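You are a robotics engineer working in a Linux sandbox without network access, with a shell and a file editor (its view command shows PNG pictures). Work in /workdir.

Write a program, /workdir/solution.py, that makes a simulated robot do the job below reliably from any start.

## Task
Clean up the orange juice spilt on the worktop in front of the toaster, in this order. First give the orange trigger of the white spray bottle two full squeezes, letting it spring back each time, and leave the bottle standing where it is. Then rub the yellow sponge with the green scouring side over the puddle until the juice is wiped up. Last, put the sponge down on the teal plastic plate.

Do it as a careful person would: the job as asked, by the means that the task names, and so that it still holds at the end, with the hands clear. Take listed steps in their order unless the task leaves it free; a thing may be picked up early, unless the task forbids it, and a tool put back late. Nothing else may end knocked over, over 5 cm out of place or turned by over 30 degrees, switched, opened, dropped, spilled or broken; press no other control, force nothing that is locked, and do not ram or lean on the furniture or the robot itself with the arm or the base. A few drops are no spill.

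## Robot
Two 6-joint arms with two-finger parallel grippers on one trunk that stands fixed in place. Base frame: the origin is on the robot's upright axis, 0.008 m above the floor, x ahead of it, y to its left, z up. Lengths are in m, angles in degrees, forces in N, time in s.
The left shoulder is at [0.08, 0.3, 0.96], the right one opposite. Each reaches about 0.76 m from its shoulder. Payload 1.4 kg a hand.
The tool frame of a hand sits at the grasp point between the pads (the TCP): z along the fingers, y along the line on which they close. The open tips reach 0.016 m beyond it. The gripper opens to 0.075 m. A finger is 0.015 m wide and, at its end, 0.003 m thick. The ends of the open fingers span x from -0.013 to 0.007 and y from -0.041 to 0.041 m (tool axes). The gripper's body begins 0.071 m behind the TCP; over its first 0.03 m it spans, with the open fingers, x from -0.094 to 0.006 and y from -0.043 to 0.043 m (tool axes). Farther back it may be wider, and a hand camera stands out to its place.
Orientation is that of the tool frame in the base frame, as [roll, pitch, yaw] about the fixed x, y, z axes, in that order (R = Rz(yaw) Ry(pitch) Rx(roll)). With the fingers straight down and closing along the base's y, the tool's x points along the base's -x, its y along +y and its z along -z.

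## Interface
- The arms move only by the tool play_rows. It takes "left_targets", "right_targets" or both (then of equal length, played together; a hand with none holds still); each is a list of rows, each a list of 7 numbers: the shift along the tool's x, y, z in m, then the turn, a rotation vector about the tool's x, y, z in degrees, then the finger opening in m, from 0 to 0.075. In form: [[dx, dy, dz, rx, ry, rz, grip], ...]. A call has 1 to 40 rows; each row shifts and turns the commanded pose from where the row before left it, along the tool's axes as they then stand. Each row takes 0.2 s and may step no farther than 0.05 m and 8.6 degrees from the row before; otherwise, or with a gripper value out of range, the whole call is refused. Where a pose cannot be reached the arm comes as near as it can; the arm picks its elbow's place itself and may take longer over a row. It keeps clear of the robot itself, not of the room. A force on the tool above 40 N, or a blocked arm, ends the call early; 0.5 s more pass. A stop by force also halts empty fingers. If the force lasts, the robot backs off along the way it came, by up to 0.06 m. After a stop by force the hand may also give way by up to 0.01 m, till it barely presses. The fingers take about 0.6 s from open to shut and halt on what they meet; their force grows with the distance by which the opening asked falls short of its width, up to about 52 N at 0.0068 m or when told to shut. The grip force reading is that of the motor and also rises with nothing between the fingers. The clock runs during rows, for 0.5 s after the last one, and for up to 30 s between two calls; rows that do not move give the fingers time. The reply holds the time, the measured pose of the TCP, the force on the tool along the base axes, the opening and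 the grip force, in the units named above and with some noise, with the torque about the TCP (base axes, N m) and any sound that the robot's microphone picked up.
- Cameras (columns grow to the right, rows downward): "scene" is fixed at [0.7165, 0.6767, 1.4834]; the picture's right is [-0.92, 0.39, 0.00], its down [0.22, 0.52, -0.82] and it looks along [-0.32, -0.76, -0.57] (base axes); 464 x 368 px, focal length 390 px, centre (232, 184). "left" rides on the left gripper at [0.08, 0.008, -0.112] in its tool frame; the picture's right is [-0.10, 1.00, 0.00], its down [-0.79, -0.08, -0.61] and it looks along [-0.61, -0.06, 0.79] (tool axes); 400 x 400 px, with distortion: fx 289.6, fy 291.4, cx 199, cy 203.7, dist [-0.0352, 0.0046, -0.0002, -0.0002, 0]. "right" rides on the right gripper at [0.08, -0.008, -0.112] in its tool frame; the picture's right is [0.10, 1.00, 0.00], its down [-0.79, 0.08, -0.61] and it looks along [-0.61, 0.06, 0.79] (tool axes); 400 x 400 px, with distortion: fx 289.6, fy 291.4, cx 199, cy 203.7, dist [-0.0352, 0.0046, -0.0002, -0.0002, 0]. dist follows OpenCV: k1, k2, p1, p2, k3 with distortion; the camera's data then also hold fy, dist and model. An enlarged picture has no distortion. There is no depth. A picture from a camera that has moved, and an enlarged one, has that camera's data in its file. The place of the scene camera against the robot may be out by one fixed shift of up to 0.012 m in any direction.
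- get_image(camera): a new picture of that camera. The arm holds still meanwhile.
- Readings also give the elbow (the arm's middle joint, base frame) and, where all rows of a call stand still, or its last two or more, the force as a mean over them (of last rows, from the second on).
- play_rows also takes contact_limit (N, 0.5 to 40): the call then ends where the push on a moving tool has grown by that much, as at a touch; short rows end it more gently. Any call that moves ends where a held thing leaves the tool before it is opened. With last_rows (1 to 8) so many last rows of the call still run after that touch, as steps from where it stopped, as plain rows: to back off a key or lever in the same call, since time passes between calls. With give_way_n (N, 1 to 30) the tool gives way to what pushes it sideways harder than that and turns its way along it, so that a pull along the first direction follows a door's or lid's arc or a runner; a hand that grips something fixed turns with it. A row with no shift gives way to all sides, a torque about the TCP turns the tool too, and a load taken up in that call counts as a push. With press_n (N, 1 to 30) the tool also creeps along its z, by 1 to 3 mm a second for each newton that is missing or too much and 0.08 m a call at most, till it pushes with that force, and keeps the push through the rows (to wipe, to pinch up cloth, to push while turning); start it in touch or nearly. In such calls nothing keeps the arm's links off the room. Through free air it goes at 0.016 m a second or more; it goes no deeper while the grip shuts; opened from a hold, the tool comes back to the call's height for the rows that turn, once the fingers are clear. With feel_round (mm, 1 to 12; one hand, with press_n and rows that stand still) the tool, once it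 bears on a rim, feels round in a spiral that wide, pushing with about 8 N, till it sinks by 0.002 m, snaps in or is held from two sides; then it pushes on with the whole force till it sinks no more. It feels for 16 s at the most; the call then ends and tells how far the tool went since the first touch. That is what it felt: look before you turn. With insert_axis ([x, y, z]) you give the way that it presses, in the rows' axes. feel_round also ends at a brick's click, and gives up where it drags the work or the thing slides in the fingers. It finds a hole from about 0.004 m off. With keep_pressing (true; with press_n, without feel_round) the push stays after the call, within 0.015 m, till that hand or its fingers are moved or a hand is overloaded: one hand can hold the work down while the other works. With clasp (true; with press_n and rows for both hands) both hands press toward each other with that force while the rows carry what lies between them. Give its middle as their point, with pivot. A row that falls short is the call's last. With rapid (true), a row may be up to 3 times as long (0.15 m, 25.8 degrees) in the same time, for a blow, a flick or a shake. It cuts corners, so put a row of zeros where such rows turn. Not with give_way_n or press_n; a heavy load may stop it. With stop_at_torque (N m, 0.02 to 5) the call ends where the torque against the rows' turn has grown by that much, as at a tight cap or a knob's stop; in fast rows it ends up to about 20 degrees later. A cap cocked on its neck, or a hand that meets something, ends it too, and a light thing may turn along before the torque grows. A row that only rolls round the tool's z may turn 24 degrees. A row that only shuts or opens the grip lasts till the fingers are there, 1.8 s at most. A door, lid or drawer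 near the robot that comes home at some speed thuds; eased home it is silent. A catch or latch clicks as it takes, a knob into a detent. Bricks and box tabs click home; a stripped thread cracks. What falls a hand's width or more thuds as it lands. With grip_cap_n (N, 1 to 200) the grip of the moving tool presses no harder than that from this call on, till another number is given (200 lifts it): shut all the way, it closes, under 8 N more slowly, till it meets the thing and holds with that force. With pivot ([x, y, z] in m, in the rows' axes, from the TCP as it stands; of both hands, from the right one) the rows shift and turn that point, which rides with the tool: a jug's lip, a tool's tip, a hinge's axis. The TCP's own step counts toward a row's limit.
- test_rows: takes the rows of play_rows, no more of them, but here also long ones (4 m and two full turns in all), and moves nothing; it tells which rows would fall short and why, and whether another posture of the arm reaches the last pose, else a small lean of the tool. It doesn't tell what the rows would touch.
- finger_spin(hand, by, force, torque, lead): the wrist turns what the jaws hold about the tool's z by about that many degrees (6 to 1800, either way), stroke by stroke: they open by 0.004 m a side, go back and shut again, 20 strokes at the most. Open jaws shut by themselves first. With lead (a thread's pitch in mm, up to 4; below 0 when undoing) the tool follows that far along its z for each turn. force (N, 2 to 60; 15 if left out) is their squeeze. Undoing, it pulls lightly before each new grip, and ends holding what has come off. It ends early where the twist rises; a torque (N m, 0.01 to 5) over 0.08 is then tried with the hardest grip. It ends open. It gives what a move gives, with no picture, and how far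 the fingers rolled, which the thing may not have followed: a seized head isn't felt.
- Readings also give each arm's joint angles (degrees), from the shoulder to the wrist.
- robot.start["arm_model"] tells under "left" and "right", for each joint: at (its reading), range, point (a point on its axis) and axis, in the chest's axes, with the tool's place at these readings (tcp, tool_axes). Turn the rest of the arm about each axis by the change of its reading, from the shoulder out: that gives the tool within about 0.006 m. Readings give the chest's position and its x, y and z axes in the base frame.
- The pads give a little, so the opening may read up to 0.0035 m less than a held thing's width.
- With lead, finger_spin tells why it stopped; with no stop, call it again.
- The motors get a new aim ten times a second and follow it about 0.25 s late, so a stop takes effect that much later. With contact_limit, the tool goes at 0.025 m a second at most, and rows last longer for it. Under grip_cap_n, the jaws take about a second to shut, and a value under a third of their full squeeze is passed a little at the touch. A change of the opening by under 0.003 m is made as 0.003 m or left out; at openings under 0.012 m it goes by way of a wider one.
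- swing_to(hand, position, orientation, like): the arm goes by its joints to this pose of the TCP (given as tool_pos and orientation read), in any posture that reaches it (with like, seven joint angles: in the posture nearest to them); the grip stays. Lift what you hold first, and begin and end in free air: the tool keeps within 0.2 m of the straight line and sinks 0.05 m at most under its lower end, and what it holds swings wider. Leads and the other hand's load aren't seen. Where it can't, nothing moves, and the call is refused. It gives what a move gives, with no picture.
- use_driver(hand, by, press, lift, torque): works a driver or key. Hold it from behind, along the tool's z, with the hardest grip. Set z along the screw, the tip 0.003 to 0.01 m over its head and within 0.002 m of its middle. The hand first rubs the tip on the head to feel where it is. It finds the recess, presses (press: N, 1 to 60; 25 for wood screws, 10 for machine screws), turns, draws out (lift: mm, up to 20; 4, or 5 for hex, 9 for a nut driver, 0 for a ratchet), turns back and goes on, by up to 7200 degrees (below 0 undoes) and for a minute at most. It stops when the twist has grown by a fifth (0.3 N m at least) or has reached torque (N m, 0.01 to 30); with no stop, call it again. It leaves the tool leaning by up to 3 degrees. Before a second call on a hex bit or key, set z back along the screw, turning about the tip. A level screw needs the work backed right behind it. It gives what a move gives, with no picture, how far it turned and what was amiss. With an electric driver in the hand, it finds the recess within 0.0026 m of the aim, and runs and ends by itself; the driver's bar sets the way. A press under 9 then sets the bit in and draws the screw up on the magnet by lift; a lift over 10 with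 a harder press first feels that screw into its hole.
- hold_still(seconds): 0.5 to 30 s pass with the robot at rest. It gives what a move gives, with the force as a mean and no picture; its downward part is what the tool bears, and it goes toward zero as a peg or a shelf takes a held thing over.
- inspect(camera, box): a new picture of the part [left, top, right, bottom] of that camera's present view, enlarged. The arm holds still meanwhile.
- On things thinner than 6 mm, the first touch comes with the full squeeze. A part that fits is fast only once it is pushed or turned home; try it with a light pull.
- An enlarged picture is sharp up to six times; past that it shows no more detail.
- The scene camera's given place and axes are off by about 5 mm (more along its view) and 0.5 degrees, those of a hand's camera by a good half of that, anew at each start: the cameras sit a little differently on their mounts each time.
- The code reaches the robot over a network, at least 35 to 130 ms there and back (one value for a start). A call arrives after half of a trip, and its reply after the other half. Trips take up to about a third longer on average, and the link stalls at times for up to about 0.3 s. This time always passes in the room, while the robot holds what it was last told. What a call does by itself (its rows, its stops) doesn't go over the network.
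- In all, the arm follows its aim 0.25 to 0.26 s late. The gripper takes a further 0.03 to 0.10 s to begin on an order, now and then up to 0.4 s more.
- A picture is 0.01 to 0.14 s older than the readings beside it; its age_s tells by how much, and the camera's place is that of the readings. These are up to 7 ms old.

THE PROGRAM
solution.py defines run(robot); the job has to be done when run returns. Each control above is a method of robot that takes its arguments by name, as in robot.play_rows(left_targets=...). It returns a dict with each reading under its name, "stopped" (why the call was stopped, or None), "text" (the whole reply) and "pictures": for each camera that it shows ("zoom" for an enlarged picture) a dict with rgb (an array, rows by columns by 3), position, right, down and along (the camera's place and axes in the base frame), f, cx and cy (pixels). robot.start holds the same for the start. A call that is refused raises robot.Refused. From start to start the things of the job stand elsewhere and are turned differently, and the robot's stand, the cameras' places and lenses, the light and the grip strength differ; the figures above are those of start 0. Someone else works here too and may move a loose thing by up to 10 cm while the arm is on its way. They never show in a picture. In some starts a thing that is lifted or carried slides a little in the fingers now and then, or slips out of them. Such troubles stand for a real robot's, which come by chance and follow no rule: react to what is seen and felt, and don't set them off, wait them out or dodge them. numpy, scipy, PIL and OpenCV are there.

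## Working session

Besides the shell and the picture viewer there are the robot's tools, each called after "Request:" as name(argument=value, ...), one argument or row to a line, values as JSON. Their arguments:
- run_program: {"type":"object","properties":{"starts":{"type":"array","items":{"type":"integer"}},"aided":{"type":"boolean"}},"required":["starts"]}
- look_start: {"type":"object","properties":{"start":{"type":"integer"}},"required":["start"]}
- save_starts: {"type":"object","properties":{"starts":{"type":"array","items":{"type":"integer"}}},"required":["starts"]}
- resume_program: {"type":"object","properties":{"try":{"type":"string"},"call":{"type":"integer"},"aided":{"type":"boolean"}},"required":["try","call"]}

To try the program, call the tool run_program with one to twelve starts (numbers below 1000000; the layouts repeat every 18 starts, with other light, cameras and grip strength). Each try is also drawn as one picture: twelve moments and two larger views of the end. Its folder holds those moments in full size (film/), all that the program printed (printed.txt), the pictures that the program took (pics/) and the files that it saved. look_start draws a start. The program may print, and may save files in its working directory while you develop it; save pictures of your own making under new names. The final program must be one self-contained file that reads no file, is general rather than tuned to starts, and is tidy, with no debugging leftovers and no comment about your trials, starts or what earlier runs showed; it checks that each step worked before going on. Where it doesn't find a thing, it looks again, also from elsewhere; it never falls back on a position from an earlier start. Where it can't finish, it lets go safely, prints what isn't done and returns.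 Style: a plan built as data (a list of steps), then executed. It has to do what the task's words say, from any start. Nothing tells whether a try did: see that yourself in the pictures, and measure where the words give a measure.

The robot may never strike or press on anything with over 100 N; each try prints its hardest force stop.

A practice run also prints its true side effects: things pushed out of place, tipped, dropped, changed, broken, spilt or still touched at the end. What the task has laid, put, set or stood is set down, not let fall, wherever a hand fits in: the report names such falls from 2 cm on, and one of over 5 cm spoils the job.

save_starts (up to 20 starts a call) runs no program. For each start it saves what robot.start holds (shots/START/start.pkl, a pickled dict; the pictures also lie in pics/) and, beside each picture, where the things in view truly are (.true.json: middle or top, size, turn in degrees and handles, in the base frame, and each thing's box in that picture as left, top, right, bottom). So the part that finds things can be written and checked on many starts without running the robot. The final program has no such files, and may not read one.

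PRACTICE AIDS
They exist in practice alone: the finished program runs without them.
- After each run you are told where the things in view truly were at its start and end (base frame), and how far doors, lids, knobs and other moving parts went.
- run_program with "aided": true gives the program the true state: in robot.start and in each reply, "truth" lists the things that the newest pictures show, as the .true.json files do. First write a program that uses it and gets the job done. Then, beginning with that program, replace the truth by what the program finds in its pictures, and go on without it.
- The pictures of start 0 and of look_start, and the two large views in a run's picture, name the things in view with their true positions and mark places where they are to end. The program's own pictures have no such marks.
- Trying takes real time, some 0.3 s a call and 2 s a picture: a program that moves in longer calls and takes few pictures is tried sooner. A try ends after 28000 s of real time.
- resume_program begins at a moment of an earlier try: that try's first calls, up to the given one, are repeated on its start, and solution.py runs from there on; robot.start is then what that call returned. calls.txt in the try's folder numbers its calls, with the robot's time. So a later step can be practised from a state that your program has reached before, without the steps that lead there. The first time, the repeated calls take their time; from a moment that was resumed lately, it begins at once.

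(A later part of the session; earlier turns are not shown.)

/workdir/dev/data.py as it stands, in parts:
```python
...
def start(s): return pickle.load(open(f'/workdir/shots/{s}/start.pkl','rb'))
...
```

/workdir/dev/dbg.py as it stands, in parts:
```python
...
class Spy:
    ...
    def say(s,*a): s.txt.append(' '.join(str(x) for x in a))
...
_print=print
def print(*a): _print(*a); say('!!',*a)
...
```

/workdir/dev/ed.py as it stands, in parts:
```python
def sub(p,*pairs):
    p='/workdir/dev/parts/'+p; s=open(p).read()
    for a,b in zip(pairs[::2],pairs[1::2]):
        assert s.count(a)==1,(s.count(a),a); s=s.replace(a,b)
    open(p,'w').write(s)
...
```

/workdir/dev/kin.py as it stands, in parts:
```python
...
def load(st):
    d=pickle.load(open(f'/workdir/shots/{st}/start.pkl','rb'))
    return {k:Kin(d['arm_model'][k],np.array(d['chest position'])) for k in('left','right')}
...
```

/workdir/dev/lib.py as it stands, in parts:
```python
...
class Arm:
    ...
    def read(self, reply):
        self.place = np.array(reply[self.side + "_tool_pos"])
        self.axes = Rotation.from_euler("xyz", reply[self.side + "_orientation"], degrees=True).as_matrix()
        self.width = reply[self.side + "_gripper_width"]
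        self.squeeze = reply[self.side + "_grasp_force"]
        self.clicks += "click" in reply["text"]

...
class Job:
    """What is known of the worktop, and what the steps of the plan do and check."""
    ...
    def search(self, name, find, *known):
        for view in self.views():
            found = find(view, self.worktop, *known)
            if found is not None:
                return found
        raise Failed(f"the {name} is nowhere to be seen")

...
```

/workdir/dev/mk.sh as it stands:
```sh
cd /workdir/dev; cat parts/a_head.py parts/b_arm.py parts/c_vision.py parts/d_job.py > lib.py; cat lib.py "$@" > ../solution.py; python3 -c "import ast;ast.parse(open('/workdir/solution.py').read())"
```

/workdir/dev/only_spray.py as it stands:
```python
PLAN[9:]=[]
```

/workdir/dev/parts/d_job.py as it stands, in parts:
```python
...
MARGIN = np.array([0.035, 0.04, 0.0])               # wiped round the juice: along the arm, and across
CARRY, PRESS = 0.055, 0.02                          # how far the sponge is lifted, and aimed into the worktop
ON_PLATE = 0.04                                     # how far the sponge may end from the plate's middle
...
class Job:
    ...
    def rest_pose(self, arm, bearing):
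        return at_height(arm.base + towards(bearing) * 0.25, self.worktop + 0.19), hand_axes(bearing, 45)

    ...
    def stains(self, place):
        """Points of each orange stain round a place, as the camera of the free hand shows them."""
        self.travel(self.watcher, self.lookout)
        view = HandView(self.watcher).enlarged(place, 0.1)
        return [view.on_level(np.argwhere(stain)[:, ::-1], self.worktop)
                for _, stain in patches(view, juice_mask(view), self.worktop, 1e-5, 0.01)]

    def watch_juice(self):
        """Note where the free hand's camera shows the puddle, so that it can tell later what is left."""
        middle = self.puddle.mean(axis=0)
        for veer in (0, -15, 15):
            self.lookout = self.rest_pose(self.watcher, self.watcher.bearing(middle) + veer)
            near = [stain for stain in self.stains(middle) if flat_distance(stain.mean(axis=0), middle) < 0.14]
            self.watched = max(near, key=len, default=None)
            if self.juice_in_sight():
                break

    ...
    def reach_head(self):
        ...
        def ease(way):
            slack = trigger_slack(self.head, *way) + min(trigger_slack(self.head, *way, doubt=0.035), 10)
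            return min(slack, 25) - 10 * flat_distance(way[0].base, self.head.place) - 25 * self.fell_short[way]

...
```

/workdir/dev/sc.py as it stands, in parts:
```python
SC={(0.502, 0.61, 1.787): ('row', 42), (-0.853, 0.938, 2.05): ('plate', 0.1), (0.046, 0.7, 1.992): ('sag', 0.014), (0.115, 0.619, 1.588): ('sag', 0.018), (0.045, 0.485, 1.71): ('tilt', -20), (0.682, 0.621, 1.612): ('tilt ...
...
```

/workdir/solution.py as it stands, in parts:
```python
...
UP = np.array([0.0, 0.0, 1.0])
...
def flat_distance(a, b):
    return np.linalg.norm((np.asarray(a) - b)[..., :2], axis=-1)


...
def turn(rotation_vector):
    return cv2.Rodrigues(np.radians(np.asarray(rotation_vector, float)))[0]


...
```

View /workdir/runs/027_start5/film.png

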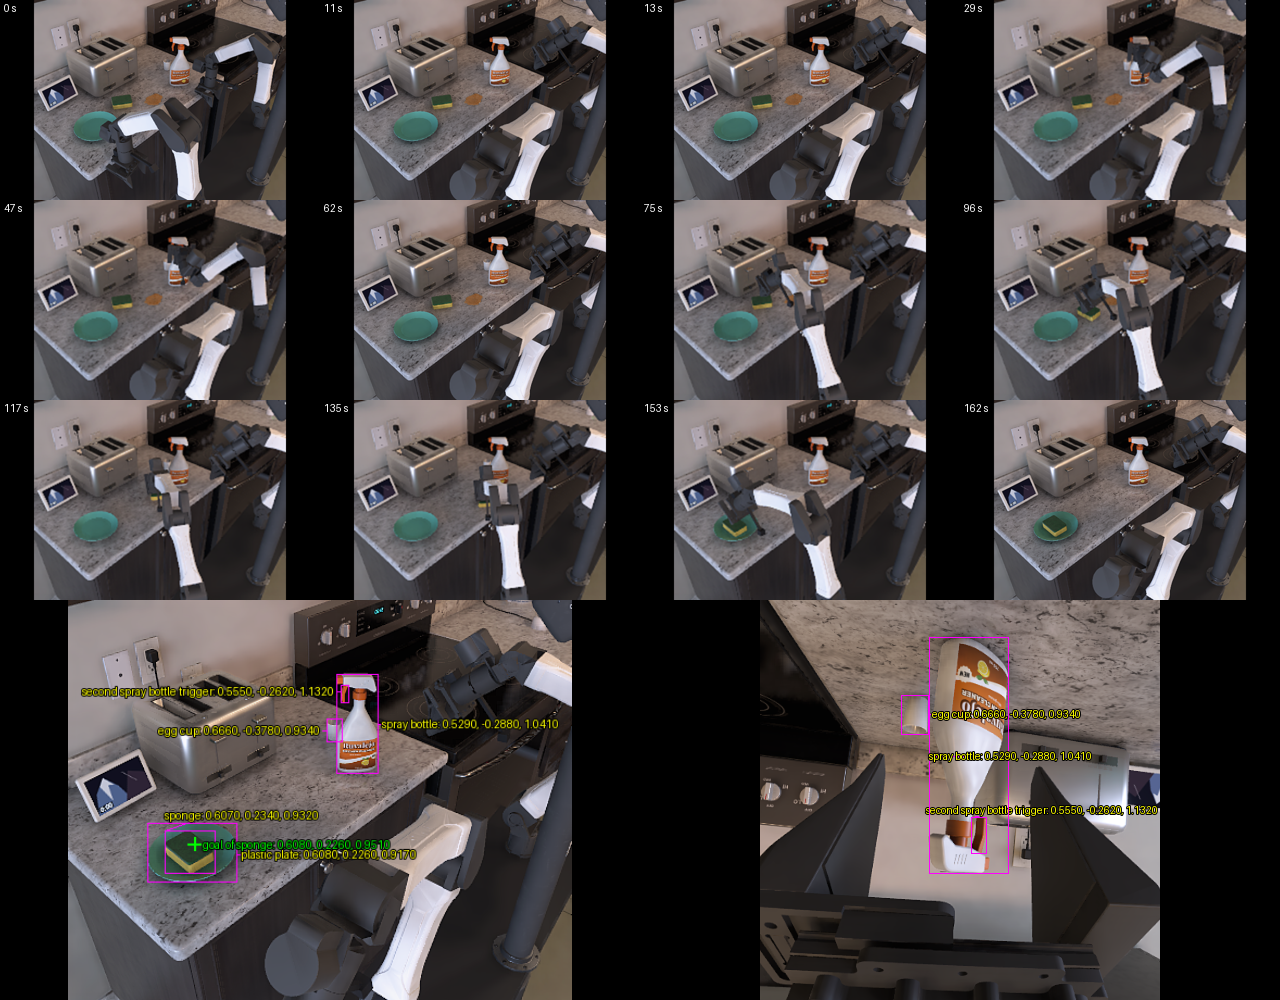

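```bash
cd /workdir/dev; cat > q17.py <<'EOF'
import re,glob,sys,pickle,numpy as np,ast
v=lambda s:np.array([float(x) for x in s.replace(',',' ').split()])
out=[]
for run in sorted(glob.glob('/workdir/runs/0*/trace.txt')):
    T=open(run).read().split('\n')
    for i,l in enumerate(T):
        m=re.search(r'> stains (\[.*\]) expected \[(.*?)\]',l)
        if m:
            st=ast.literal_eval(m[1]); e=v(m[2])
            mv=[x for x in T[:i] if re.match(r'#\d+ t=\S+ r ',x)][-1]
            p=v(re.search(r'\[(.*?)\]',mv)[1])
            n=int(re.match(r'#(\d+)',T[i-1])[1])
            if st:
                d=np.linalg.norm(np.array(st[0][1])-e[:2])
                ang=0
                if d>0.05:
                    L=pickle.load(open(run.replace('trace.txt','log.pkl'),'rb')); pic=list(L[n][2]['pictures'].values())[0]; o=np.array(pic['position'])
                    a=e-o; b=np.r_[st[0][1],e[2]]-o; ang=np.degrees(np.arccos(a@b/np.linalg.norm(a)/np.linalg.norm(b)))
                    ang=(round(ang,1),round(np.linalg.norm(a),2),round(o[2]-e[2],2))
                out.append((round(d,3),run[14:-10],ang,st[0][0],st[0][2],[(s[0],round(np.linalg.norm(np.array(s[1])-e[:2]),2)) for s in st[1:2]]))
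            break
out.sort(reverse=True)
print(len(out))
for o in out[:22]: print(str(o).replace('np.float64',''))
print(sorted([(o[5][0],o[3]) for o in out if o[5]],reverse=True)[:8])
EOF
python3 q17.py; grep -h "out of reach" ../runs/027*/trace.txt | cut -c1-420
```

```text
79
((0.131), '021_start45', ((5.2), (0.5), (0.21)), 9653, [0.129, 0.126], [(1019, (0.26))])
((0.131), '020_start45', ((5.2), (0.5), (0.21)), 9751, [0.129, 0.126], [(1008, (0.26))])
((0.13), '019_start45', ((5.2), (0.5), (0.21)), 9877, [0.128, 0.126], [(851, (0.26))])
((0.103), '027_start9', ((4.0), (0.51), (0.21)), 10262, [0.125, 0.123], [(657, (0.23))])
((0.094), '027_start14', ((4.1), (0.51), (0.21)), 10182, [0.11, 0.129], [(1559, (0.14))])
((0.094), '017_start27', ((4.7), (0.51), (0.21)), 10784, [0.121, 0.12], [(632, (0.23))])
((0.086), '027_start201', ((4.0), (0.49), (0.21)), 10082, [0.109, 0.12], [])
((0.079), '018_start2102', ((4.1), (0.51), (0.21)), 10734, [0.108, 0.125], [(1099, (0.12))])
((0.073), '027_start21', ((3.1), (0.5), (0.21)), 10456, [0.11, 0.12], [(165, (0.19))])
((0.068), '017_start32', ((2.9), (0.51), (0.21)), 10374, [0.104, 0.122], [(1714, (0.12))])
((0.066), '021_start42', ((4.4), (0.46), (0.21)), 13760, [0.069, 0.087], [(67, (0.09))])
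((0.066), '020_start42', ((4.4), (0.46), (0.21)), 13624, [0.07, 0.087], [(63, (0.09))])
((0.066), '019_start42', ((4.4), (0.46), (0.21)), 13632, [0.07, 0.088], [(64, (0.08))])
((0.059), '017_start24', ((3.8), (0.47), (0.21)), 13832, [0.073, 0.092], [(495, (0.07))])
((0.059), '015_start17', ((3.1), (0.5), (0.21)), 10915, [0.1, 0.118], [])
((0.058), '027_start1', ((3.4), (0.44), (0.21)), 11499, [0.099, 0.117], [(88, (0.15))])
((0.055), '018_start1101', ((3.6), (0.51), (0.22)), 11594, [0.106, 0.117], [(119, (0.15))])
((0.054), '027_start5', ((3.3), (0.48), (0.21)), 14310, [0.072, 0.096], [(587, (0.05))])
((0.054), '018_start110', ((4.2), (0.45), (0.21)), 14860, [0.072, 0.095], [(24, (0.26))])
((0.053), '027_start7', ((2.3), (0.51), (0.21)), 9837, [0.095, 0.117], [(1648, (0.09))])
((0.053), '021_start41', ((3.4), (0.47), (0.21)), 12971, [0.07, 0.096], [(516, (0.06))])
((0.053), '020_start41', ((3.4), (0.47), (0.21)), 12914, [0.07, 0.096], [(519, (0.06))])
[((1714, np.float64(0.12)), 10374), ((1648, np.float64(0.09)), 9837), ((1559, np.float64(0.14)), 10182), ((1209, np.float64(0.09)), 10355), ((1099, np.float64(0.12)), 10734), ((1041, np.float64(0.12)), 9502), ((1037, np.float64(0.12)), 9342), ((1019, np.float64(0.26)), 9653)]
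#28 t=35.0 r n=4 [0.5429, -0.1713, 1.1044] F [0.0, -1.0, -0.2] w 0.0749 0.0 q [34, 26, 0, 104, -72, 161, -33]   ["right hand out of reach, approached as far as the arm can: row 1 (row 1: the arm can't take that pose from this posture; short by 0.0 m and 3.0 degrees)"]
#3 t=5.1 r n=5 [0.4772, -0.2989, 0.9439] F [4.2, 1.1, -0.9] w 0.0751 0.0 q [0, 48, 0, 45, 88, 90, 0]   ['right hand out of reach, approached as far as the arm can: row 5 (row 5: joint 4 at its end (1 is at the shoulder); short by 0.009 m and 0.0 degrees)']
```

```bash
cd /workdir/dev; cat > e1.py <<'EOF'
from ed import *
sub('d_job.py', '''        middle = self.puddle.mean(axis=0)
        for veer in (0, -15, 15):
            self.lookout = self.rest_pose(self.watcher, self.watcher.bearing(middle) + veer)
            near = [stain for stain in self.stains(middle) if flat_distance(stain.mean(axis=0), middle) < 0.14]
''','''        middle = self.puddle.mean(axis=0)
        bearing = self.watcher.bearing(middle)
        for veer in (0, -15, 15):
            self.lookout = self.rest_pose(self.watcher, bearing + veer)
            near = [stain for stain in self.stains(middle)
                    if (np.abs((stain.mean(axis=0) - middle) @ turn(UP * bearing))[:2] < SIGHT_ERROR).all()]
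''',
'''CARRY, PRESS =''','''SIGHT_ERROR = (0.25, 0.1)                           # how far a hand's camera may misplace the juice, likewise
CARRY, PRESS =''',
'''return min(slack, 25) - 10 * flat_distance(way[0].base, self.head.place) - 25 * self.fell_short[way]''',
'''return min(slack, 35) - 10 * flat_distance(way[0].base, self.head.place) - 35 * self.fell_short[way]''')
EOF
python3 e1.py; sh mk.sh; awk 'length>120' ../solution.py; python3 -m pyflakes ../solution.py 2>&1 | head; python3 - <<'EOF'
import ast,re,collections
s=open('/workdir/solution.py').read()
t=ast.parse(s)
names=set()
for n in ast.walk(t):
    if isinstance(n,(ast.FunctionDef,ast.ClassDef)): names.add(n.name)
    if isinstance(n,ast.Name) and isinstance(n.ctx,ast.Store): names.add(n.id)
    if isinstance(n,ast.Attribute) and isinstance(n.ctx,ast.Store): names.add(n.attr)
    if isinstance(n,ast.alias): names.add(n.asname or n.name)
c=collections.Counter(re.findall(r'\w+',s))
print([n for n in names if c[n]<2])
EOF
cat inj.py sc.py mkinj.py
```

```text
python3.13: No module named pyflakes
['run']
import os,zlib
PLAN[2:9]=[]
_follow=Arm.follow; _state={}
def _f2(self,poses,openings=None,**o):
    j=_job
    if openings is None and self is j.wiper and j.holds_sponge() and not _state.get('done'):
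        for i,(p,ax) in enumerate(poses):
            mid=p+towards(heading_of(ax[:,2]))*.012; _state['n']=_state.get('n',0)+1
            kind,val=_state['sc']
            if kind in('sag','tilt') and j.wiped_up():
                _state['done']=1; a0,x0=self.aim,self.aim_axes; say('INJECT',kind,val)
                back=at_height(j.puddle.mean(0),a0[2]); p1,x1=j.nearest_possible(back,CARRY,self.base); self.move(p1,x1)
                self.settle(at_height(p1,j.level+.002),x1,tries=1); self.grip(OPEN)
                if kind=='sag': self.settle(self.place+UP*val,x1)
                else: self.settle(self.place+UP*.003,x1@turn([0,val,0]))
                self.grip(SPONGE_GRIP); self.move(self.aim+UP*.03); self.move(p1,x1); self.move(p1,x1); self.move(a0,x0)
                return _follow(self,poses,openings,**o)
            if kind=='row' and _state['n']>=val or kind=='plate' and j.wiped_up() and flat_distance(mid,_state['plate'])<val+.01:
                _state['done']=1
                _follow(self,poses[:i+1]); say('INJECT slip',kind,val); self.grip(OPEN); self.move(self.aim+UP*.03); self.grip(SPONGE_GRIP); self.move(self.aim-UP*.02)
                return False
    return _follow(self,poses,openings,**o)
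Arm.follow=_f2
_run2=run
def run(robot):
    key=tuple(np.round(robot.start['pictures']['scene']['position'],3).tolist())
    _state.clear(); _state['sc']=SC[key]; _state['plate']=np.array(PL[key]); _print('scenario',_state['sc'])
    _run2(robot)
SC={(0.502, 0.61, 1.787): ('row', 42), (-0.853, 0.938, 2.05): ('plate', 0.1), (0.046, 0.7, 1.992): ('sag', 0.014), (0.115, 0.619, 1.588): ('sag', 0.018), (0.045, 0.485, 1.71): ('tilt', -20), (0.682, 0.621, 1.612): ('tilt', 20), (0.436, 0.762, 1.552): ('sag', 0.016), (-0.006, 0.52, 1.544): ('tilt', -25), (0.259, 0.502, 1.767): ('none', 0), (0.124, -0.316, 1.761): ('none', 0), (0.768, 0.605, 1.505): ('none', 0), (0.575, 0.596, 1.687): ('none', 0)}
PL={(0.502, 0.61, 1.787): [0.545, 0.363, 0.912], (-0.853, 0.938, 2.05): [0.295, 0.566, 0.917], (0.046, 0.7, 1.992): [0.652, 0.252, 0.931], (0.115, 0.619, 1.588): [0.556, 0.251, 0.913], (0.045, 0.485, 1.71): [0.557, 0.298, 0.927], (0.682, 0.621, 1.612): [0.608, 0.226, 0.917], (0.436, 0.762, 1.552): [0.525, 0.276, 0.919], (-0.006, 0.52, 1.544): [0.563, 0.252, 0.931], (0.259, 0.502, 1.767): [0.542, 0.284, 0.917], (0.124, -0.316, 1.761): [0.568, 0.284, 0.913], (0.768, 0.605, 1.505): [0.533, 0.208, 0.929], (0.575, 0.596, 1.687): [0.678, 0.245, 0.929]}
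import pickle,json,numpy as np,sys,glob
sc=eval(sys.argv[1]); SC={};PL={}
for s,v in sc.items():
    d=pickle.load(open(f'/workdir/shots/{s}/start.pkl','rb')); key=tuple(np.round(d['pictures']['scene']['position'],3).tolist()); SC[key]=v
    for s2 in range(s%18,100,18):
      for f in glob.glob(f'/workdir/shots/{s2}/pics/*.true.json'):
        t=json.load(open(f)); t=t if isinstance(t,list) else t.get('things',t)
        for x in t:
            if x['name'].endswith('plate'): PL[key]=x['centre']
    assert key in PL,s
open('sc.py','w').write(f'SC={SC}\nPL={PL}\n')
```

```bash
cd /workdir/dev; python3 mkinj.py "{0:('off',(0.08,0.03)),3:('off',(-0.07,0.06)),12:('off',(0.0,0.1)),8:('off',(-0.06,-0.05)),7:('left',0),9:('left',0),5:('left',0),14:('off',(0.03,0.03))}"; cat > inj2.py <<'EOF'
_state={}
_search=Job.search
def _s2(self,name,find,*k):
    r=_search(self,name,find,*k)
    if name=='spray bottle':
        _state['n']=_state.get('n',0)+1; kind,val=_state['sc']
        if _state['n']==2:
            if kind=='off': say('INJECT',val); r=r._replace(place=r.place+[*val,0])
            else:
                say('INJECT left'); self.fell_short[self.arms[1],-90]=3
        if _state['n']==3: self.fell_short[self.arms[1],-90]=0
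    return r
Job.search=_s2
_run2=run
def run(robot):
    key=tuple(np.round(robot.start['pictures']['scene']['position'],3).tolist())
    _state.clear(); _state['sc']=SC[key]; _print('scenario',_state['sc'])
    _run2(robot)
EOF
sh mk.sh dbg.py only_spray.py sc.py inj2.py
```

```text
Traceback (most recent call last):
  File "/workdir/dev/mkinj.py", line 4, in <module>
    d=pickle.load(open(f'/workdir/shots/{s}/start.pkl','rb')); key=tuple(np.round(d['pictures']['scene']['position'],3).tolist()); SC[key]=v
                  ~~~~^^^^^^^^^^^^^^^^^^^^^^^^^^^^^^^^^^^^^^
FileNotFoundError: [Errno 2] No such file or directory: '/workdir/shots/8/start.pkl'
```

Request:
run_program(
  starts=[0,3,12,7,9,5,14],
  aided=true,
)

```text
start 0: the program crashed; ended at 0 s after 0 calls; force stops 0; side effects: sponge was laid on the spill, not wiped over it; picture: runs/028_start0/film.png
truly, at the start (base frame, m): second spray bottle trigger middle [0.552, -0.285, 1.127], turned to -0.0 degrees (shut 0.0, open 20.0); sponge middle [0.433, -0.009, 0.918]; plastic plate middle [0.623, 0.242, 0.913], turned 7.0 degrees; spray bottle middle [0.528, -0.313, 1.037], turned -130.0 degrees; egg cup middle [0.676, -0.386, 0.929], turned -90.0 degrees; pot cupboard right door middle [0.427, -0.291, 0.474], turned to 0.0 degrees (shut 0.0, open 105.0)
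truly, at the end (base frame, m): second spray bottle trigger middle [0.552, -0.285, 1.127], turned to -0.0 degrees (shut 0.0, open 20.0); sponge middle [0.433, -0.009, 0.918]; plastic plate middle [0.623, 0.242, 0.913], turned 7.0 degrees; spray bottle middle [0.528, -0.313, 1.037], turned -130.0 degrees; egg cup middle [0.676, -0.386, 0.929], turned -90.0 degrees; pot cupboard right door middle [0.427, -0.291, 0.474], turned to 0.0 degrees (shut 0.0, open 105.0)
truly, parts that move: second spray bottle trigger turns from 0 (shut) to 20 (open) degrees: -0 at the start, -0 to -0 on the way, -0 at the end; pot cupboard right door turns from 0 (shut) to 105 (open) degrees: 0 at the start, 0 to 0 on the way, 0 at the end
Traceback (most recent call last):
  File "solution.py", line 1355, in run
    _state.clear(); _state['sc']=SC[key]; _print('scenario',_state['sc'])
                                 ~~^^^^^
KeyError: (0.716, 0.677, 1.483)

start 3: the program crashed; ended at 0 s after 0 calls; force stops 0; side effects: sponge was laid on the spill, not wiped over it; picture: runs/028_start3/film.png
truly, at the start (base frame, m): second spray bottle trigger middle [0.573, -0.157, 1.126], turned to -0.0 degrees (shut 0.0, open 20.0); sponge middle [0.554, 0.184, 0.917]; plastic plate middle [0.545, 0.363, 0.912], turned -169.0 degrees; spray bottle middle [0.552, -0.187, 1.035], turned -125.0 degrees; egg cup middle [0.706, -0.246, 0.928], turned -85.0 degrees; pot cupboard left door middle [0.413, 0.246, 0.473], turned to 0.0 degrees (shut 0.0, open 105.0); left browning slider middle [0.716, 0.141, 0.945], slid to 0.027 (shut 0.0, open 0.054)
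truly, at the end (base frame, m): second spray bottle trigger middle [0.573, -0.157, 1.126], turned to -0.0 degrees (shut 0.0, open 20.0); sponge middle [0.554, 0.184, 0.917]; plastic plate middle [0.545, 0.363, 0.912], turned -169.0 degrees; spray bottle middle [0.552, -0.187, 1.035], turned -125.0 degrees; egg cup middle [0.706, -0.246, 0.928], turned -85.0 degrees; pot cupboard left door middle [0.413, 0.246, 0.473], turned to 0.0 degrees (shut 0.0, open 105.0); left browning slider middle [0.716, 0.141, 0.945], slid to 0.027 (shut 0.0, open 0.054)
truly, parts that move: second spray bottle trigger turns from 0 (shut) to 20 (open) degrees: -0 at the start, -0 to -0 on the way, -0 at the end; pot cupboard left door turns from 0 (shut) to 105 (open) degrees: 0 at the start, 0 to 0 on the way, 0 at the end; left browning slider slides from 0 (shut) to 54 (open) mm: 27 at the start, 27 to 27 on the way, 27 at the end
Traceback (most recent call last):
  File "solution.py", line 1355, in run
    _state.clear(); _state['sc']=SC[key]; _print('scenario',_state['sc'])
                                 ~~^^^^^
KeyError: (0.039, 0.565, 1.681)

start 12: the program crashed; ended at 0 s after 0 calls; force stops 0; side effects: sponge was laid on the spill, not wiped over it; picture: runs/028_start12/film.png
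truly, at the start (base frame, m): second spray bottle trigger middle [0.669, -0.127, 1.143], turned to -0.0 degrees (shut 0.0, open 20.0); sponge middle [0.509, 0.099, 0.934]; plastic plate middle [0.678, 0.245, 0.929], turned -163.0 degrees; spray bottle middle [0.648, -0.157, 1.053], turned -125.0 degrees; pot cupboard left door middle [0.511, 0.276, 0.49], turned to 0.0 degrees (shut 0.0, open 105.0); egg cup middle [0.802, -0.217, 0.945], turned -85.0 degrees; left browning slider middle [0.812, 0.171, 0.962], slid to 0.027 (shut 0.0, open 0.054); pot cupboard right door middle [0.545, -0.143, 0.49], turned to 0.0 degrees (shut 0.0, open 105.0)
truly, at the end (base frame, m): second spray bottle trigger middle [0.669, -0.127, 1.143], turned to -0.0 degrees (shut 0.0, open 20.0); sponge middle [0.509, 0.099, 0.934]; plastic plate middle [0.678, 0.245, 0.929], turned -163.0 degrees; spray bottle middle [0.648, -0.157, 1.053], turned -125.0 degrees; pot cupboard left door middle [0.511, 0.276, 0.49], turned to 0.0 degrees (shut 0.0, open 105.0); egg cup middle [0.802, -0.217, 0.945], turned -85.0 degrees; left browning slider middle [0.812, 0.171, 0.962], slid to 0.027 (shut 0.0, open 0.054); pot cupboard right door middle [0.545, -0.143, 0.49], turned to 0.0 degrees (shut 0.0, open 105.0)
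truly, parts that move: second spray bottle trigger turns from 0 (shut) to 20 (open) degrees: -0 at the start, -0 to -0 on the way, -0 at the end; pot cupboard left door turns from 0 (shut) to 105 (open) degrees: 0 at the start, 0 to 0 on the way, 0 at the end; left browning slider slides from 0 (shut) to 54 (open) mm: 27 at the start, 27 to 27 on the way, 27 at the end; pot cupboard right door turns from 0 (shut) to 105 (open) degrees: 0 at the start, 0 to 0 on the way, 0 at the end
Traceback (most recent call last):
  File "solution.py", line 1355, in run
    _state.clear(); _state['sc']=SC[key]; _print('scenario',_state['sc'])
                                 ~~^^^^^
KeyError: (0.35, 0.523, 1.721)

start 7: the program crashed; ended at 0 s after 0 calls; force stops 0; side effects: sponge was laid on the spill, not wiped over it; picture: runs/028_start7/film.png
truly, at the start (base frame, m): second spray bottle trigger middle [0.631, -0.203, 1.145], turned to -0.0 degrees (shut 0.0, open 20.0); sponge middle [0.521, 0.062, 0.936]; plastic plate middle [0.563, 0.252, 0.931], turned 67.0 degrees; spray bottle middle [0.61, -0.233, 1.055], turned -125.0 degrees; egg cup middle [0.764, -0.291, 0.947], turned -85.0 degrees; pot cupboard right door middle [0.507, -0.221, 0.492], turned to 0.0 degrees (shut 0.0, open 105.0); pot cupboard left door middle [0.468, 0.198, 0.492], turned to 0.0 degrees (shut 0.0, open 105.0)
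truly, at the end (base frame, m): second spray bottle trigger middle [0.631, -0.203, 1.145], turned to -0.0 degrees (shut 0.0, open 20.0); sponge middle [0.521, 0.062, 0.936]; plastic plate middle [0.563, 0.252, 0.931], turned 67.0 degrees; spray bottle middle [0.61, -0.233, 1.055], turned -125.0 degrees; egg cup middle [0.764, -0.291, 0.947], turned -85.0 degrees; pot cupboard right door middle [0.507, -0.221, 0.492], turned to 0.0 degrees (shut 0.0, open 105.0); pot cupboard left door middle [0.468, 0.198, 0.492], turned to 0.0 degrees (shut 0.0, open 105.0)
truly, parts that move: second spray bottle trigger turns from 0 (shut) to 20 (open) degrees: -0 at the start, -0 to -0 on the way, -0 at the end; pot cupboard right door turns from 0 (shut) to 105 (open) degrees: 0 at the start, 0 to 0 on the way, 0 at the end; pot cupboard left door turns from 0 (shut) to 105 (open) degrees: 0 at the start, 0 to 0 on the way, 0 at the end
Traceback (most recent call last):
  File "solution.py", line 1355, in run
    _state.clear(); _state['sc']=SC[key]; _print('scenario',_state['sc'])
                                 ~~^^^^^
KeyError: (0.658, 0.594, 1.678)

start 9: the program crashed; ended at 0 s after 0 calls; force stops 0; side effects: sponge was laid on the spill, not wiped over it; picture: runs/028_start9/film.png
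truly, at the start (base frame, m): second spray bottle trigger middle [0.613, -0.258, 1.131], turned to -0.0 degrees (shut 0.0, open 20.0); sponge middle [0.679, 0.055, 0.922]; plastic plate middle [0.542, 0.284, 0.917], turned -13.0 degrees; spray bottle middle [0.589, -0.285, 1.041], turned -131.0 degrees; egg cup middle [0.736, -0.361, 0.934], turned -91.0 degrees; pot cupboard right door middle [0.488, -0.261, 0.478], turned to 0.0 degrees (shut 0.0, open 105.0)
truly, at the end (base frame, m): second spray bottle trigger middle [0.613, -0.258, 1.131], turned to -0.0 degrees (shut 0.0, open 20.0); sponge middle [0.679, 0.055, 0.922]; plastic plate middle [0.542, 0.284, 0.917], turned -13.0 degrees; spray bottle middle [0.589, -0.285, 1.041], turned -131.0 degrees; egg cup middle [0.736, -0.361, 0.934], turned -91.0 degrees; pot cupboard right door middle [0.488, -0.261, 0.478], turned to 0.0 degrees (shut 0.0, open 105.0)
truly, parts that move: second spray bottle trigger turns from 0 (shut) to 20 (open) degrees: -0 at the start, -0 to -0 on the way, -0 at the end; pot cupboard right door turns from 0 (shut) to 105 (open) degrees: 0 at the start, 0 to 0 on the way, 0 at the end
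Traceback (most recent call last):
  File "solution.py", line 1355, in run
    _state.clear(); _state['sc']=SC[key]; _print('scenario',_state['sc'])
                                 ~~^^^^^
KeyError: (0.183, 0.454, 1.765)

start 5: the program crashed; ended at 0 s after 0 calls; force stops 0; side effects: sponge was laid on the spill, not wiped over it; picture: runs/028_start5/film.png
truly, at the start (base frame, m): second spray bottle trigger middle [0.55, -0.267, 1.132], turned to -0.0 degrees (shut 0.0, open 20.0); sponge middle [0.64, 0.03, 0.923]; plastic plate middle [0.608, 0.226, 0.917], turned 167.0 degrees; spray bottle middle [0.524, -0.293, 1.041], turned -135.0 degrees; egg cup middle [0.666, -0.378, 0.934], turned -95.0 degrees; pot cupboard right door middle [0.426, -0.262, 0.479], turned to 0.0 degrees (shut 0.0, open 105.0)
truly, at the end (base frame, m): second spray bottle trigger middle [0.55, -0.267, 1.132], turned to -0.0 degrees (shut 0.0, open 20.0); sponge middle [0.64, 0.03, 0.923]; plastic plate middle [0.608, 0.226, 0.917], turned 167.0 degrees; spray bottle middle [0.524, -0.293, 1.041], turned -135.0 degrees; egg cup middle [0.666, -0.378, 0.934], turned -95.0 degrees; pot cupboard right door middle [0.426, -0.262, 0.479], turned to 0.0 degrees (shut 0.0, open 105.0)
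truly, parts that move: second spray bottle trigger turns from 0 (shut) to 20 (open) degrees: -0 at the start, -0 to -0 on the way, -0 at the end; pot cupboard right door turns from 0 (shut) to 105 (open) degrees: 0 at the start, 0 to 0 on the way, 0 at the end
Traceback (most recent call last):
  File "solution.py", line 1355, in run
    _state.clear(); _state['sc']=SC[key]; _print('scenario',_state['sc'])
                                 ~~^^^^^
KeyError: (-0.145, 0.772, 1.73)

start 14: the program crashed; ended at 0 s after 0 calls; force stops 0; side effects: sponge was laid on the spill, not wiped over it; picture: runs/028_start14/film.png
truly, at the start (base frame, m): second spray bottle trigger middle [0.588, -0.146, 1.144], turned to -0.0 degrees (shut 0.0, open 20.0); sponge middle [0.525, 0.141, 0.935]; plastic plate middle [0.59, 0.364, 0.93], turned 89.0 degrees; spray bottle middle [0.568, -0.177, 1.054], turned -123.0 degrees; pot cupboard left door middle [0.415, 0.251, 0.491], turned to 0.0 degrees (shut 0.0, open 105.0); egg cup middle [0.723, -0.231, 0.947], turned -83.0 degrees; pot cupboard right door middle [0.421, -0.175, 0.491], turned to 12.5 degrees (shut 0.0, open 105.0); left browning slider middle [0.72, 0.157, 0.963], slid to 0.027 (shut 0.0, open 0.054)
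truly, at the end (base frame, m): second spray bottle trigger middle [0.588, -0.146, 1.144], turned to -0.0 degrees (shut 0.0, open 20.0); sponge middle [0.525, 0.141, 0.935]; plastic plate middle [0.59, 0.364, 0.93], turned 89.0 degrees; spray bottle middle [0.568, -0.177, 1.054], turned -123.0 degrees; pot cupboard left door middle [0.415, 0.251, 0.491], turned to 0.0 degrees (shut 0.0, open 105.0); egg cup middle [0.723, -0.231, 0.947], turned -83.0 degrees; pot cupboard right door middle [0.421, -0.175, 0.491], turned to 12.5 degrees (shut 0.0, open 105.0); left browning slider middle [0.72, 0.157, 0.963], slid to 0.027 (shut 0.0, open 0.054)
truly, parts that move: second spray bottle trigger turns from 0 (shut) to 20 (open) degrees: -0 at the start, -0 to -0 on the way, -0 at the end; pot cupboard left door turns from 0 (shut) to 105 (open) degrees: 0 at the start, 0 to 0 on the way, 0 at the end; pot cupboard right door turns from 0 (shut) to 105 (open) degrees: 12.5 at the start, 12.5 to 12.5 on the way, 12.5 at the end; left browning slider slides from 0 (shut) to 54 (open) mm: 27 at the start, 27 to 27 on the way, 27 at the end
Traceback (most recent call last):
  File "solution.py", line 1355, in run
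    _state.clear(); _state['sc']=SC[key]; _print('scenario',_state['sc'])
                                 ~~^^^^^
KeyError: (0.416, 0.67, 1.766)
```

```bash
cd /workdir/dev; python3 mkinj.py "{0:('off',(0.08,0.03)),3:('off',(-0.07,0.06)),12:('off',(0.0,0.1)),7:('left',0),9:('left',0),5:('left',0),14:('off',(0.03,0.03))}" && sh mk.sh dbg.py only_spray.py sc.py inj2.py && cat sc.py | cut -c1-400
```

```text
SC={(0.716, 0.677, 1.483): ('off', (0.08, 0.03)), (0.039, 0.565, 1.681): ('off', (-0.07, 0.06)), (0.35, 0.523, 1.721): ('off', (0.0, 0.1)), (0.658, 0.594, 1.678): ('left', 0), (0.183, 0.454, 1.765): ('left', 0), (-0.145, 0.772, 1.73): ('left', 0), (0.416, 0.67, 1.766): ('off', (0.03, 0.03))}
PL={(0.716, 0.677, 1.483): [0.623, 0.242, 0.913], (0.039, 0.565, 1.681): [0.545, 0.363, 0.912], (0.35, 0.523, 1.721): [0.678, 0.245, 0.929], (0.658, 0.594, 1.678): [0.563, 0.252, 0.931], (0.183, 0.454, 1.765): [0.542, 0.284, 0.917], (-0.145, 0.772, 1.73): [0.608, 0.226, 0.917], (0.416, 0.67, 1.766): [0.59, 0.364, 0.93]}
```

Request:
run_program(
  starts=[0,3,12,7,9,5,14],
  aided=true,
)

```text
start 0: the program ran to its end; ended at 66 s after 40 calls; force stops 0; side effects: sponge was laid on the spill, not wiped over it; picture: runs/029_start0/film.png
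truly, at the start (base frame, m): second spray bottle trigger middle [0.552, -0.285, 1.127], turned to -0.0 degrees (shut 0.0, open 20.0); sponge middle [0.433, -0.009, 0.918]; plastic plate middle [0.623, 0.242, 0.913], turned 7.0 degrees; spray bottle middle [0.528, -0.313, 1.037], turned -130.0 degrees; egg cup middle [0.676, -0.386, 0.929], turned -90.0 degrees; pot cupboard right door middle [0.427, -0.291, 0.474], turned to 0.0 degrees (shut 0.0, open 105.0)
truly, at the end (base frame, m): second spray bottle trigger middle [0.553, -0.283, 1.127], turned to -0.0 degrees (shut 0.0, open 20.0); sponge middle [0.433, -0.009, 0.918]; plastic plate middle [0.623, 0.242, 0.913], turned 7.0 degrees; spray bottle middle [0.529, -0.311, 1.037], turned -131.0 degrees; egg cup middle [0.676, -0.386, 0.929], turned -90.0 degrees
truly, parts that move: second spray bottle trigger turns from 0 (shut) to 20 (open) degrees: -0 at the start, -0 to 20 on the way, -0 at the end; pot cupboard right door turns from 0 (shut) to 105 (open) degrees: 0 at the start, 0 to 0 on the way, 0 at the end; right toaster lever slides from 0 (shut) to 68 (open) mm: -0 at the start, -0 to -0 on the way, -0 at the end; left cancel key slides from 0 (shut) to 2 (open) mm: -0 at the start, -0 to -0 on the way, -0 at the end; left browning slider slides from 0 (shut) to 54 (open) mm: 27 at the start, 27 to 27 on the way, 27 at the end; left toaster lever slides from 0 (shut) to 68 (open) mm: -0 at the start, -0 to -0 on the way, -0 at the end
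scenario ('off', (0.08, 0.03))
bring a hand to the spray head: the spray head is not where it was seen
Done: sprayed twice, wiped up the juice and put the sponge on the plate.

start 3: the program ran to its end; ended at 83 s after 49 calls; force stops 0; side effects: sponge was laid on the spill, not wiped over it; picture: runs/029_start3/film.png
truly, at the start (base frame, m): second spray bottle trigger middle [0.573, -0.157, 1.126], turned to -0.0 degrees (shut 0.0, open 20.0); sponge middle [0.554, 0.184, 0.917]; plastic plate middle [0.545, 0.363, 0.912], turned -169.0 degrees; spray bottle middle [0.552, -0.187, 1.035], turned -125.0 degrees; egg cup middle [0.706, -0.246, 0.928], turned -85.0 degrees; pot cupboard left door middle [0.413, 0.246, 0.473], turned to 0.0 degrees (shut 0.0, open 105.0); left browning slider middle [0.716, 0.141, 0.945], slid to 0.027 (shut 0.0, open 0.054)
truly, at the end (base frame, m): second spray bottle trigger middle [0.573, -0.154, 1.126], turned to -0.0 degrees (shut 0.0, open 20.0); sponge middle [0.554, 0.184, 0.917]; plastic plate middle [0.545, 0.363, 0.912], turned -169.0 degrees; spray bottle middle [0.552, -0.184, 1.036], turned -124.0 degrees; egg cup middle [0.706, -0.246, 0.928], turned -85.0 degrees
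truly, parts that move: second spray bottle trigger turns from 0 (shut) to 20 (open) degrees: -0 at the start, -0 to 20 on the way, -0 at the end; pot cupboard left door turns from 0 (shut) to 105 (open) degrees: 0 at the start, 0 to 0 on the way, 0 at the end; left browning slider slides from 0 (shut) to 54 (open) mm: 27 at the start, 27 to 27 on the way, 27 at the end; right browning slider slides from 0 (shut) to 54 (open) mm: 27 at the start, 27 to 27 on the way, 27 at the end; right toaster lever slides from 0 (shut) to 68 (open) mm: -0 at the start, -0 to -0 on the way, -0 at the end; left toaster lever slides from 0 (shut) to 68 (open) mm: -0 at the start, -0 to -0 on the way, -0 at the end
scenario ('off', (-0.07, 0.06))
bring a hand to the spray head: the spray head is not where it was seen
Done: sprayed twice, wiped up the juice and put the sponge on the plate.

start 12: the program ran to its end; ended at 69 s after 46 calls; force stops 0; side effects: sponge was laid on the spill, not wiped over it; picture: runs/029_start12/film.png
truly, at the start (base frame, m): second spray bottle trigger middle [0.669, -0.127, 1.143], turned to -0.0 degrees (shut 0.0, open 20.0); sponge middle [0.509, 0.099, 0.934]; plastic plate middle [0.678, 0.245, 0.929], turned -163.0 degrees; spray bottle middle [0.648, -0.157, 1.053], turned -125.0 degrees; pot cupboard left door middle [0.511, 0.276, 0.49], turned to 0.0 degrees (shut 0.0, open 105.0); egg cup middle [0.802, -0.217, 0.945], turned -85.0 degrees; left browning slider middle [0.812, 0.171, 0.962], slid to 0.027 (shut 0.0, open 0.054); pot cupboard right door middle [0.545, -0.143, 0.49], turned to 0.0 degrees (shut 0.0, open 105.0)
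truly, at the end (base frame, m): second spray bottle trigger middle [0.67, -0.125, 1.143], turned to -0.0 degrees (shut 0.0, open 20.0); sponge middle [0.509, 0.099, 0.934]; plastic plate middle [0.678, 0.245, 0.929], turned -163.0 degrees; spray bottle middle [0.648, -0.155, 1.053], turned -126.0 degrees
truly, parts that move: second spray bottle trigger turns from 0 (shut) to 20 (open) degrees: -0 at the start, -0 to 20 on the way, -0 at the end; pot cupboard left door turns from 0 (shut) to 105 (open) degrees: 0 at the start, 0 to 0 on the way, 0 at the end; left browning slider slides from 0 (shut) to 54 (open) mm: 27 at the start, 27 to 27 on the way, 27 at the end; pot cupboard right door turns from 0 (shut) to 105 (open) degrees: 0 at the start, 0 to 0 on the way, 0 at the end; right browning slider slides from 0 (shut) to 54 (open) mm: 27 at the start, 27 to 27 on the way, 27 at the end; right cancel key slides from 0 (shut) to 2 (open) mm: -0 at the start, -0 to -0 on the way, -0 at the end; left cancel key slides from 0 (shut) to 2 (open) mm: -0 at the start, -0 to -0 on the way, -0 at the end; right toaster lever slides from 0 (shut) to 68 (open) mm: -0 at the start, -0 to -0 on the way, -0 at the end
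scenario ('off', (0.0, 0.1))
bring a hand to the spray head: the spray head is not where it was seen
Done: sprayed twice, wiped up the juice and put the sponge on the plate.

start 7: the program ran to its end; ended at 62 s after 39 calls; force stops 0; side effects: sponge was laid on the spill, not wiped over it; picture: runs/029_start7/film.png
truly, at the start (base frame, m): second spray bottle trigger middle [0.631, -0.203, 1.145], turned to -0.0 degrees (shut 0.0, open 20.0); sponge middle [0.521, 0.062, 0.936]; plastic plate middle [0.563, 0.252, 0.931], turned 67.0 degrees; spray bottle middle [0.61, -0.233, 1.055], turned -125.0 degrees; egg cup middle [0.764, -0.291, 0.947], turned -85.0 degrees; pot cupboard right door middle [0.507, -0.221, 0.492], turned to 0.0 degrees (shut 0.0, open 105.0); pot cupboard left door middle [0.468, 0.198, 0.492], turned to 0.0 degrees (shut 0.0, open 105.0)
truly, at the end (base frame, m): second spray bottle trigger middle [0.633, -0.201, 1.145], turned to -0.0 degrees (shut 0.0, open 20.0); sponge middle [0.521, 0.062, 0.936]; plastic plate middle [0.563, 0.252, 0.931], turned 67.0 degrees; spray bottle middle [0.612, -0.23, 1.055], turned -125.0 degrees
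truly, parts that move: second spray bottle trigger turns from 0 (shut) to 20 (open) degrees: -0 at the start, -0 to 20 on the way, -0 at the end; pot cupboard right door turns from 0 (shut) to 105 (open) degrees: 0 at the start, 0 to 0 on the way, 0 at the end; pot cupboard left door turns from 0 (shut) to 105 (open) degrees: 0 at the start, 0 to 0 on the way, 0 at the end; right browning slider slides from 0 (shut) to 54 (open) mm: 27 at the start, 27 to 27 on the way, 27 at the end; right cancel key slides from 0 (shut) to 2 (open) mm: -0 at the start, -0 to -0 on the way, -0 at the end; left browning slider slides from 0 (shut) to 54 (open) mm: 27 at the start, 27 to 27 on the way, 27 at the end; left cancel key slides from 0 (shut) to 2 (open) mm: -0 at the start, -0 to -0 on the way, -0 at the end; right toaster lever slides from 0 (shut) to 68 (open) mm: -0 at the start, -0 to -0 on the way, -0 at the end
scenario ('left', 0)
bring a hand to the spray head: the trigger is out of the left arm's reach
Done: sprayed twice, wiped up the juice and put the sponge on the plate.

start 9: the program ran to its end; ended at 69 s after 48 calls; force stops 0; side effects: sponge was laid on the spill, not wiped over it; picture: runs/029_start9/film.png
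truly, at the start (base frame, m): second spray bottle trigger middle [0.613, -0.258, 1.131], turned to -0.0 degrees (shut 0.0, open 20.0); sponge middle [0.679, 0.055, 0.922]; plastic plate middle [0.542, 0.284, 0.917], turned -13.0 degrees; spray bottle middle [0.589, -0.285, 1.041], turned -131.0 degrees; egg cup middle [0.736, -0.361, 0.934], turned -91.0 degrees; pot cupboard right door middle [0.488, -0.261, 0.478], turned to 0.0 degrees (shut 0.0, open 105.0)
truly, at the end (base frame, m): second spray bottle trigger middle [0.614, -0.255, 1.131], turned to -0.0 degrees (shut 0.0, open 20.0); sponge middle [0.679, 0.055, 0.922]; plastic plate middle [0.542, 0.284, 0.917], turned -13.0 degrees; spray bottle middle [0.59, -0.283, 1.041], turned -132.0 degrees
truly, parts that move: second spray bottle trigger turns from 0 (shut) to 20 (open) degrees: -0 at the start, -0 to 20 on the way, -0 at the end; pot cupboard right door turns from 0 (shut) to 105 (open) degrees: 0 at the start, 0 to 0 on the way, 0 at the end; right toaster lever slides from 0 (shut) to 68 (open) mm: -0 at the start, -0 to -0 on the way, -0 at the end; left toaster lever slides from 0 (shut) to 68 (open) mm: -0 at the start, -0 to -0 on the way, -0 at the end
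scenario ('left', 0)
bring a hand to the spray head: the trigger is out of the left arm's reach
Done: sprayed twice, wiped up the juice and put the sponge on the plate.

start 5: the program ran to its end; ended at 64 s after 42 calls; force stops 0; side effects: sponge was laid on the spill, not wiped over it; picture: runs/029_start5/film.png
truly, at the start (base frame, m): second spray bottle trigger middle [0.55, -0.267, 1.132], turned to -0.0 degrees (shut 0.0, open 20.0); sponge middle [0.64, 0.03, 0.923]; plastic plate middle [0.608, 0.226, 0.917], turned 167.0 degrees; spray bottle middle [0.524, -0.293, 1.041], turned -135.0 degrees; egg cup middle [0.666, -0.378, 0.934], turned -95.0 degrees; pot cupboard right door middle [0.426, -0.262, 0.479], turned to 0.0 degrees (shut 0.0, open 105.0)
truly, at the end (base frame, m): second spray bottle trigger middle [0.55, -0.264, 1.132], turned to -0.0 degrees (shut 0.0, open 20.0); sponge middle [0.64, 0.03, 0.923]; plastic plate middle [0.608, 0.226, 0.917], turned 167.0 degrees; spray bottle middle [0.525, -0.291, 1.041], turned -134.0 degrees; egg cup middle [0.666, -0.378, 0.934], turned -95.0 degrees
truly, parts that move: second spray bottle trigger turns from 0 (shut) to 20 (open) degrees: -0 at the start, -0 to 20 on the way, -0 at the end; pot cupboard right door turns from 0 (shut) to 105 (open) degrees: 0 at the start, 0 to 0 on the way, 0 at the end; right toaster lever slides from 0 (shut) to 68 (open) mm: -0 at the start, -0 to -0 on the way, -0 at the end; left browning slider slides from 0 (shut) to 54 (open) mm: 27 at the start, 27 to 27 on the way, 27 at the end; left toaster lever slides from 0 (shut) to 68 (open) mm: -0 at the start, -0 to -0 on the way, -0 at the end
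scenario ('left', 0)
Done: sprayed twice, wiped up the juice and put the sponge on the plate.

start 14: the program ran to its end; ended at 56 s after 48 calls; force stops 0; side effects: sponge was laid on the spill, not wiped over it; picture: runs/029_start14/film.png
truly, at the start (base frame, m): second spray bottle trigger middle [0.588, -0.146, 1.144], turned to -0.0 degrees (shut 0.0, open 20.0); sponge middle [0.525, 0.141, 0.935]; plastic plate middle [0.59, 0.364, 0.93], turned 89.0 degrees; spray bottle middle [0.568, -0.177, 1.054], turned -123.0 degrees; pot cupboard left door middle [0.415, 0.251, 0.491], turned to 0.0 degrees (shut 0.0, open 105.0); egg cup middle [0.723, -0.231, 0.947], turned -83.0 degrees; pot cupboard right door middle [0.421, -0.175, 0.491], turned to 12.5 degrees (shut 0.0, open 105.0); left browning slider middle [0.72, 0.157, 0.963], slid to 0.027 (shut 0.0, open 0.054)
truly, at the end (base frame, m): second spray bottle trigger middle [0.589, -0.143, 1.144], turned to -0.0 degrees (shut 0.0, open 20.0); sponge middle [0.525, 0.141, 0.935]; plastic plate middle [0.59, 0.364, 0.93], turned 89.0 degrees; spray bottle middle [0.569, -0.174, 1.054], turned -124.0 degrees; egg cup middle [0.723, -0.231, 0.947], turned -83.0 degrees
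truly, parts that move: second spray bottle trigger turns from 0 (shut) to 20 (open) degrees: -0 at the start, -0 to 20 on the way, -0 at the end; pot cupboard left door turns from 0 (shut) to 105 (open) degrees: 0 at the start, 0 to 0 on the way, 0 at the end; pot cupboard right door turns from 0 (shut) to 105 (open) degrees: 12.5 at the start, 12.5 to 12.5 on the way, 12.5 at the end; left browning slider slides from 0 (shut) to 54 (open) mm: 27 at the start, 27 to 27 on the way, 27 at the end; left cancel key slides from 0 (shut) to 2 (open) mm: -0 at the start, -0 to -0 on the way, -0 at the end; right toaster lever slides from 0 (shut) to 68 (open) mm: -0 at the start, -0 to -0 on the way, -0 at the end; left toaster lever slides from 0 (shut) to 68 (open) mm: -0 at the start, -0 to -0 on the way, -0 at the end
scenario ('off', (0.03, 0.03))
Done: sprayed twice, wiped up the juice and put the sponge on the plate.
```

```bash
cd /workdir/dev; sh mk.sh && rm -rf parts_v3 && cp -r parts parts_v3; tail -32 ../solution.py; grep -n -i -E "truth|pickle|open\(|trial|start [0-9]" ../solution.py; awk 'length>120' ../solution.py; md5sum ../solution.py
```

```text
    Step("wipe up the juice", Job.wipe, Job.wiped_up, 6, needs=SPONGE_IN_HAND),
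    Step("put the sponge down on the plate", Job.put_on_plate, Job.sponge_on_plate, 5, needs=SPONGE_IN_HAND),
    Step("take the hands clear", Job.park_both, Job.hands_clear),
]


def execute(step, job):
    """Try a step till its check holds; what it needs is done again if that has come undone."""
    for _ in range(step.tries):
        if step.needs and not step.needs.check(job):
            execute(step.needs, job)
        try:
            step.act(job)
            if step.check(job):
                return
            trouble = "its check did not hold"
        except job.troubles as error:
            trouble = str(error)
        print(f"{step.goal}: {trouble}")
    raise Failed(f"could not {step.goal}")


def run(robot):
    job = Job(robot)
    for number, step in enumerate(PLAN):
        try:
            execute(step, job)
        except Failed as error:
            job.give_up()
            print(f"Stopped: {error}. Not done:", "; ".join(left.goal for left in PLAN[number:]))
            return
    print("Done: sprayed twice, wiped up the juice and put the sponge on the plate.")
38e2540a2d1bcb7a97affcea5ef08084  ../solution.py
```

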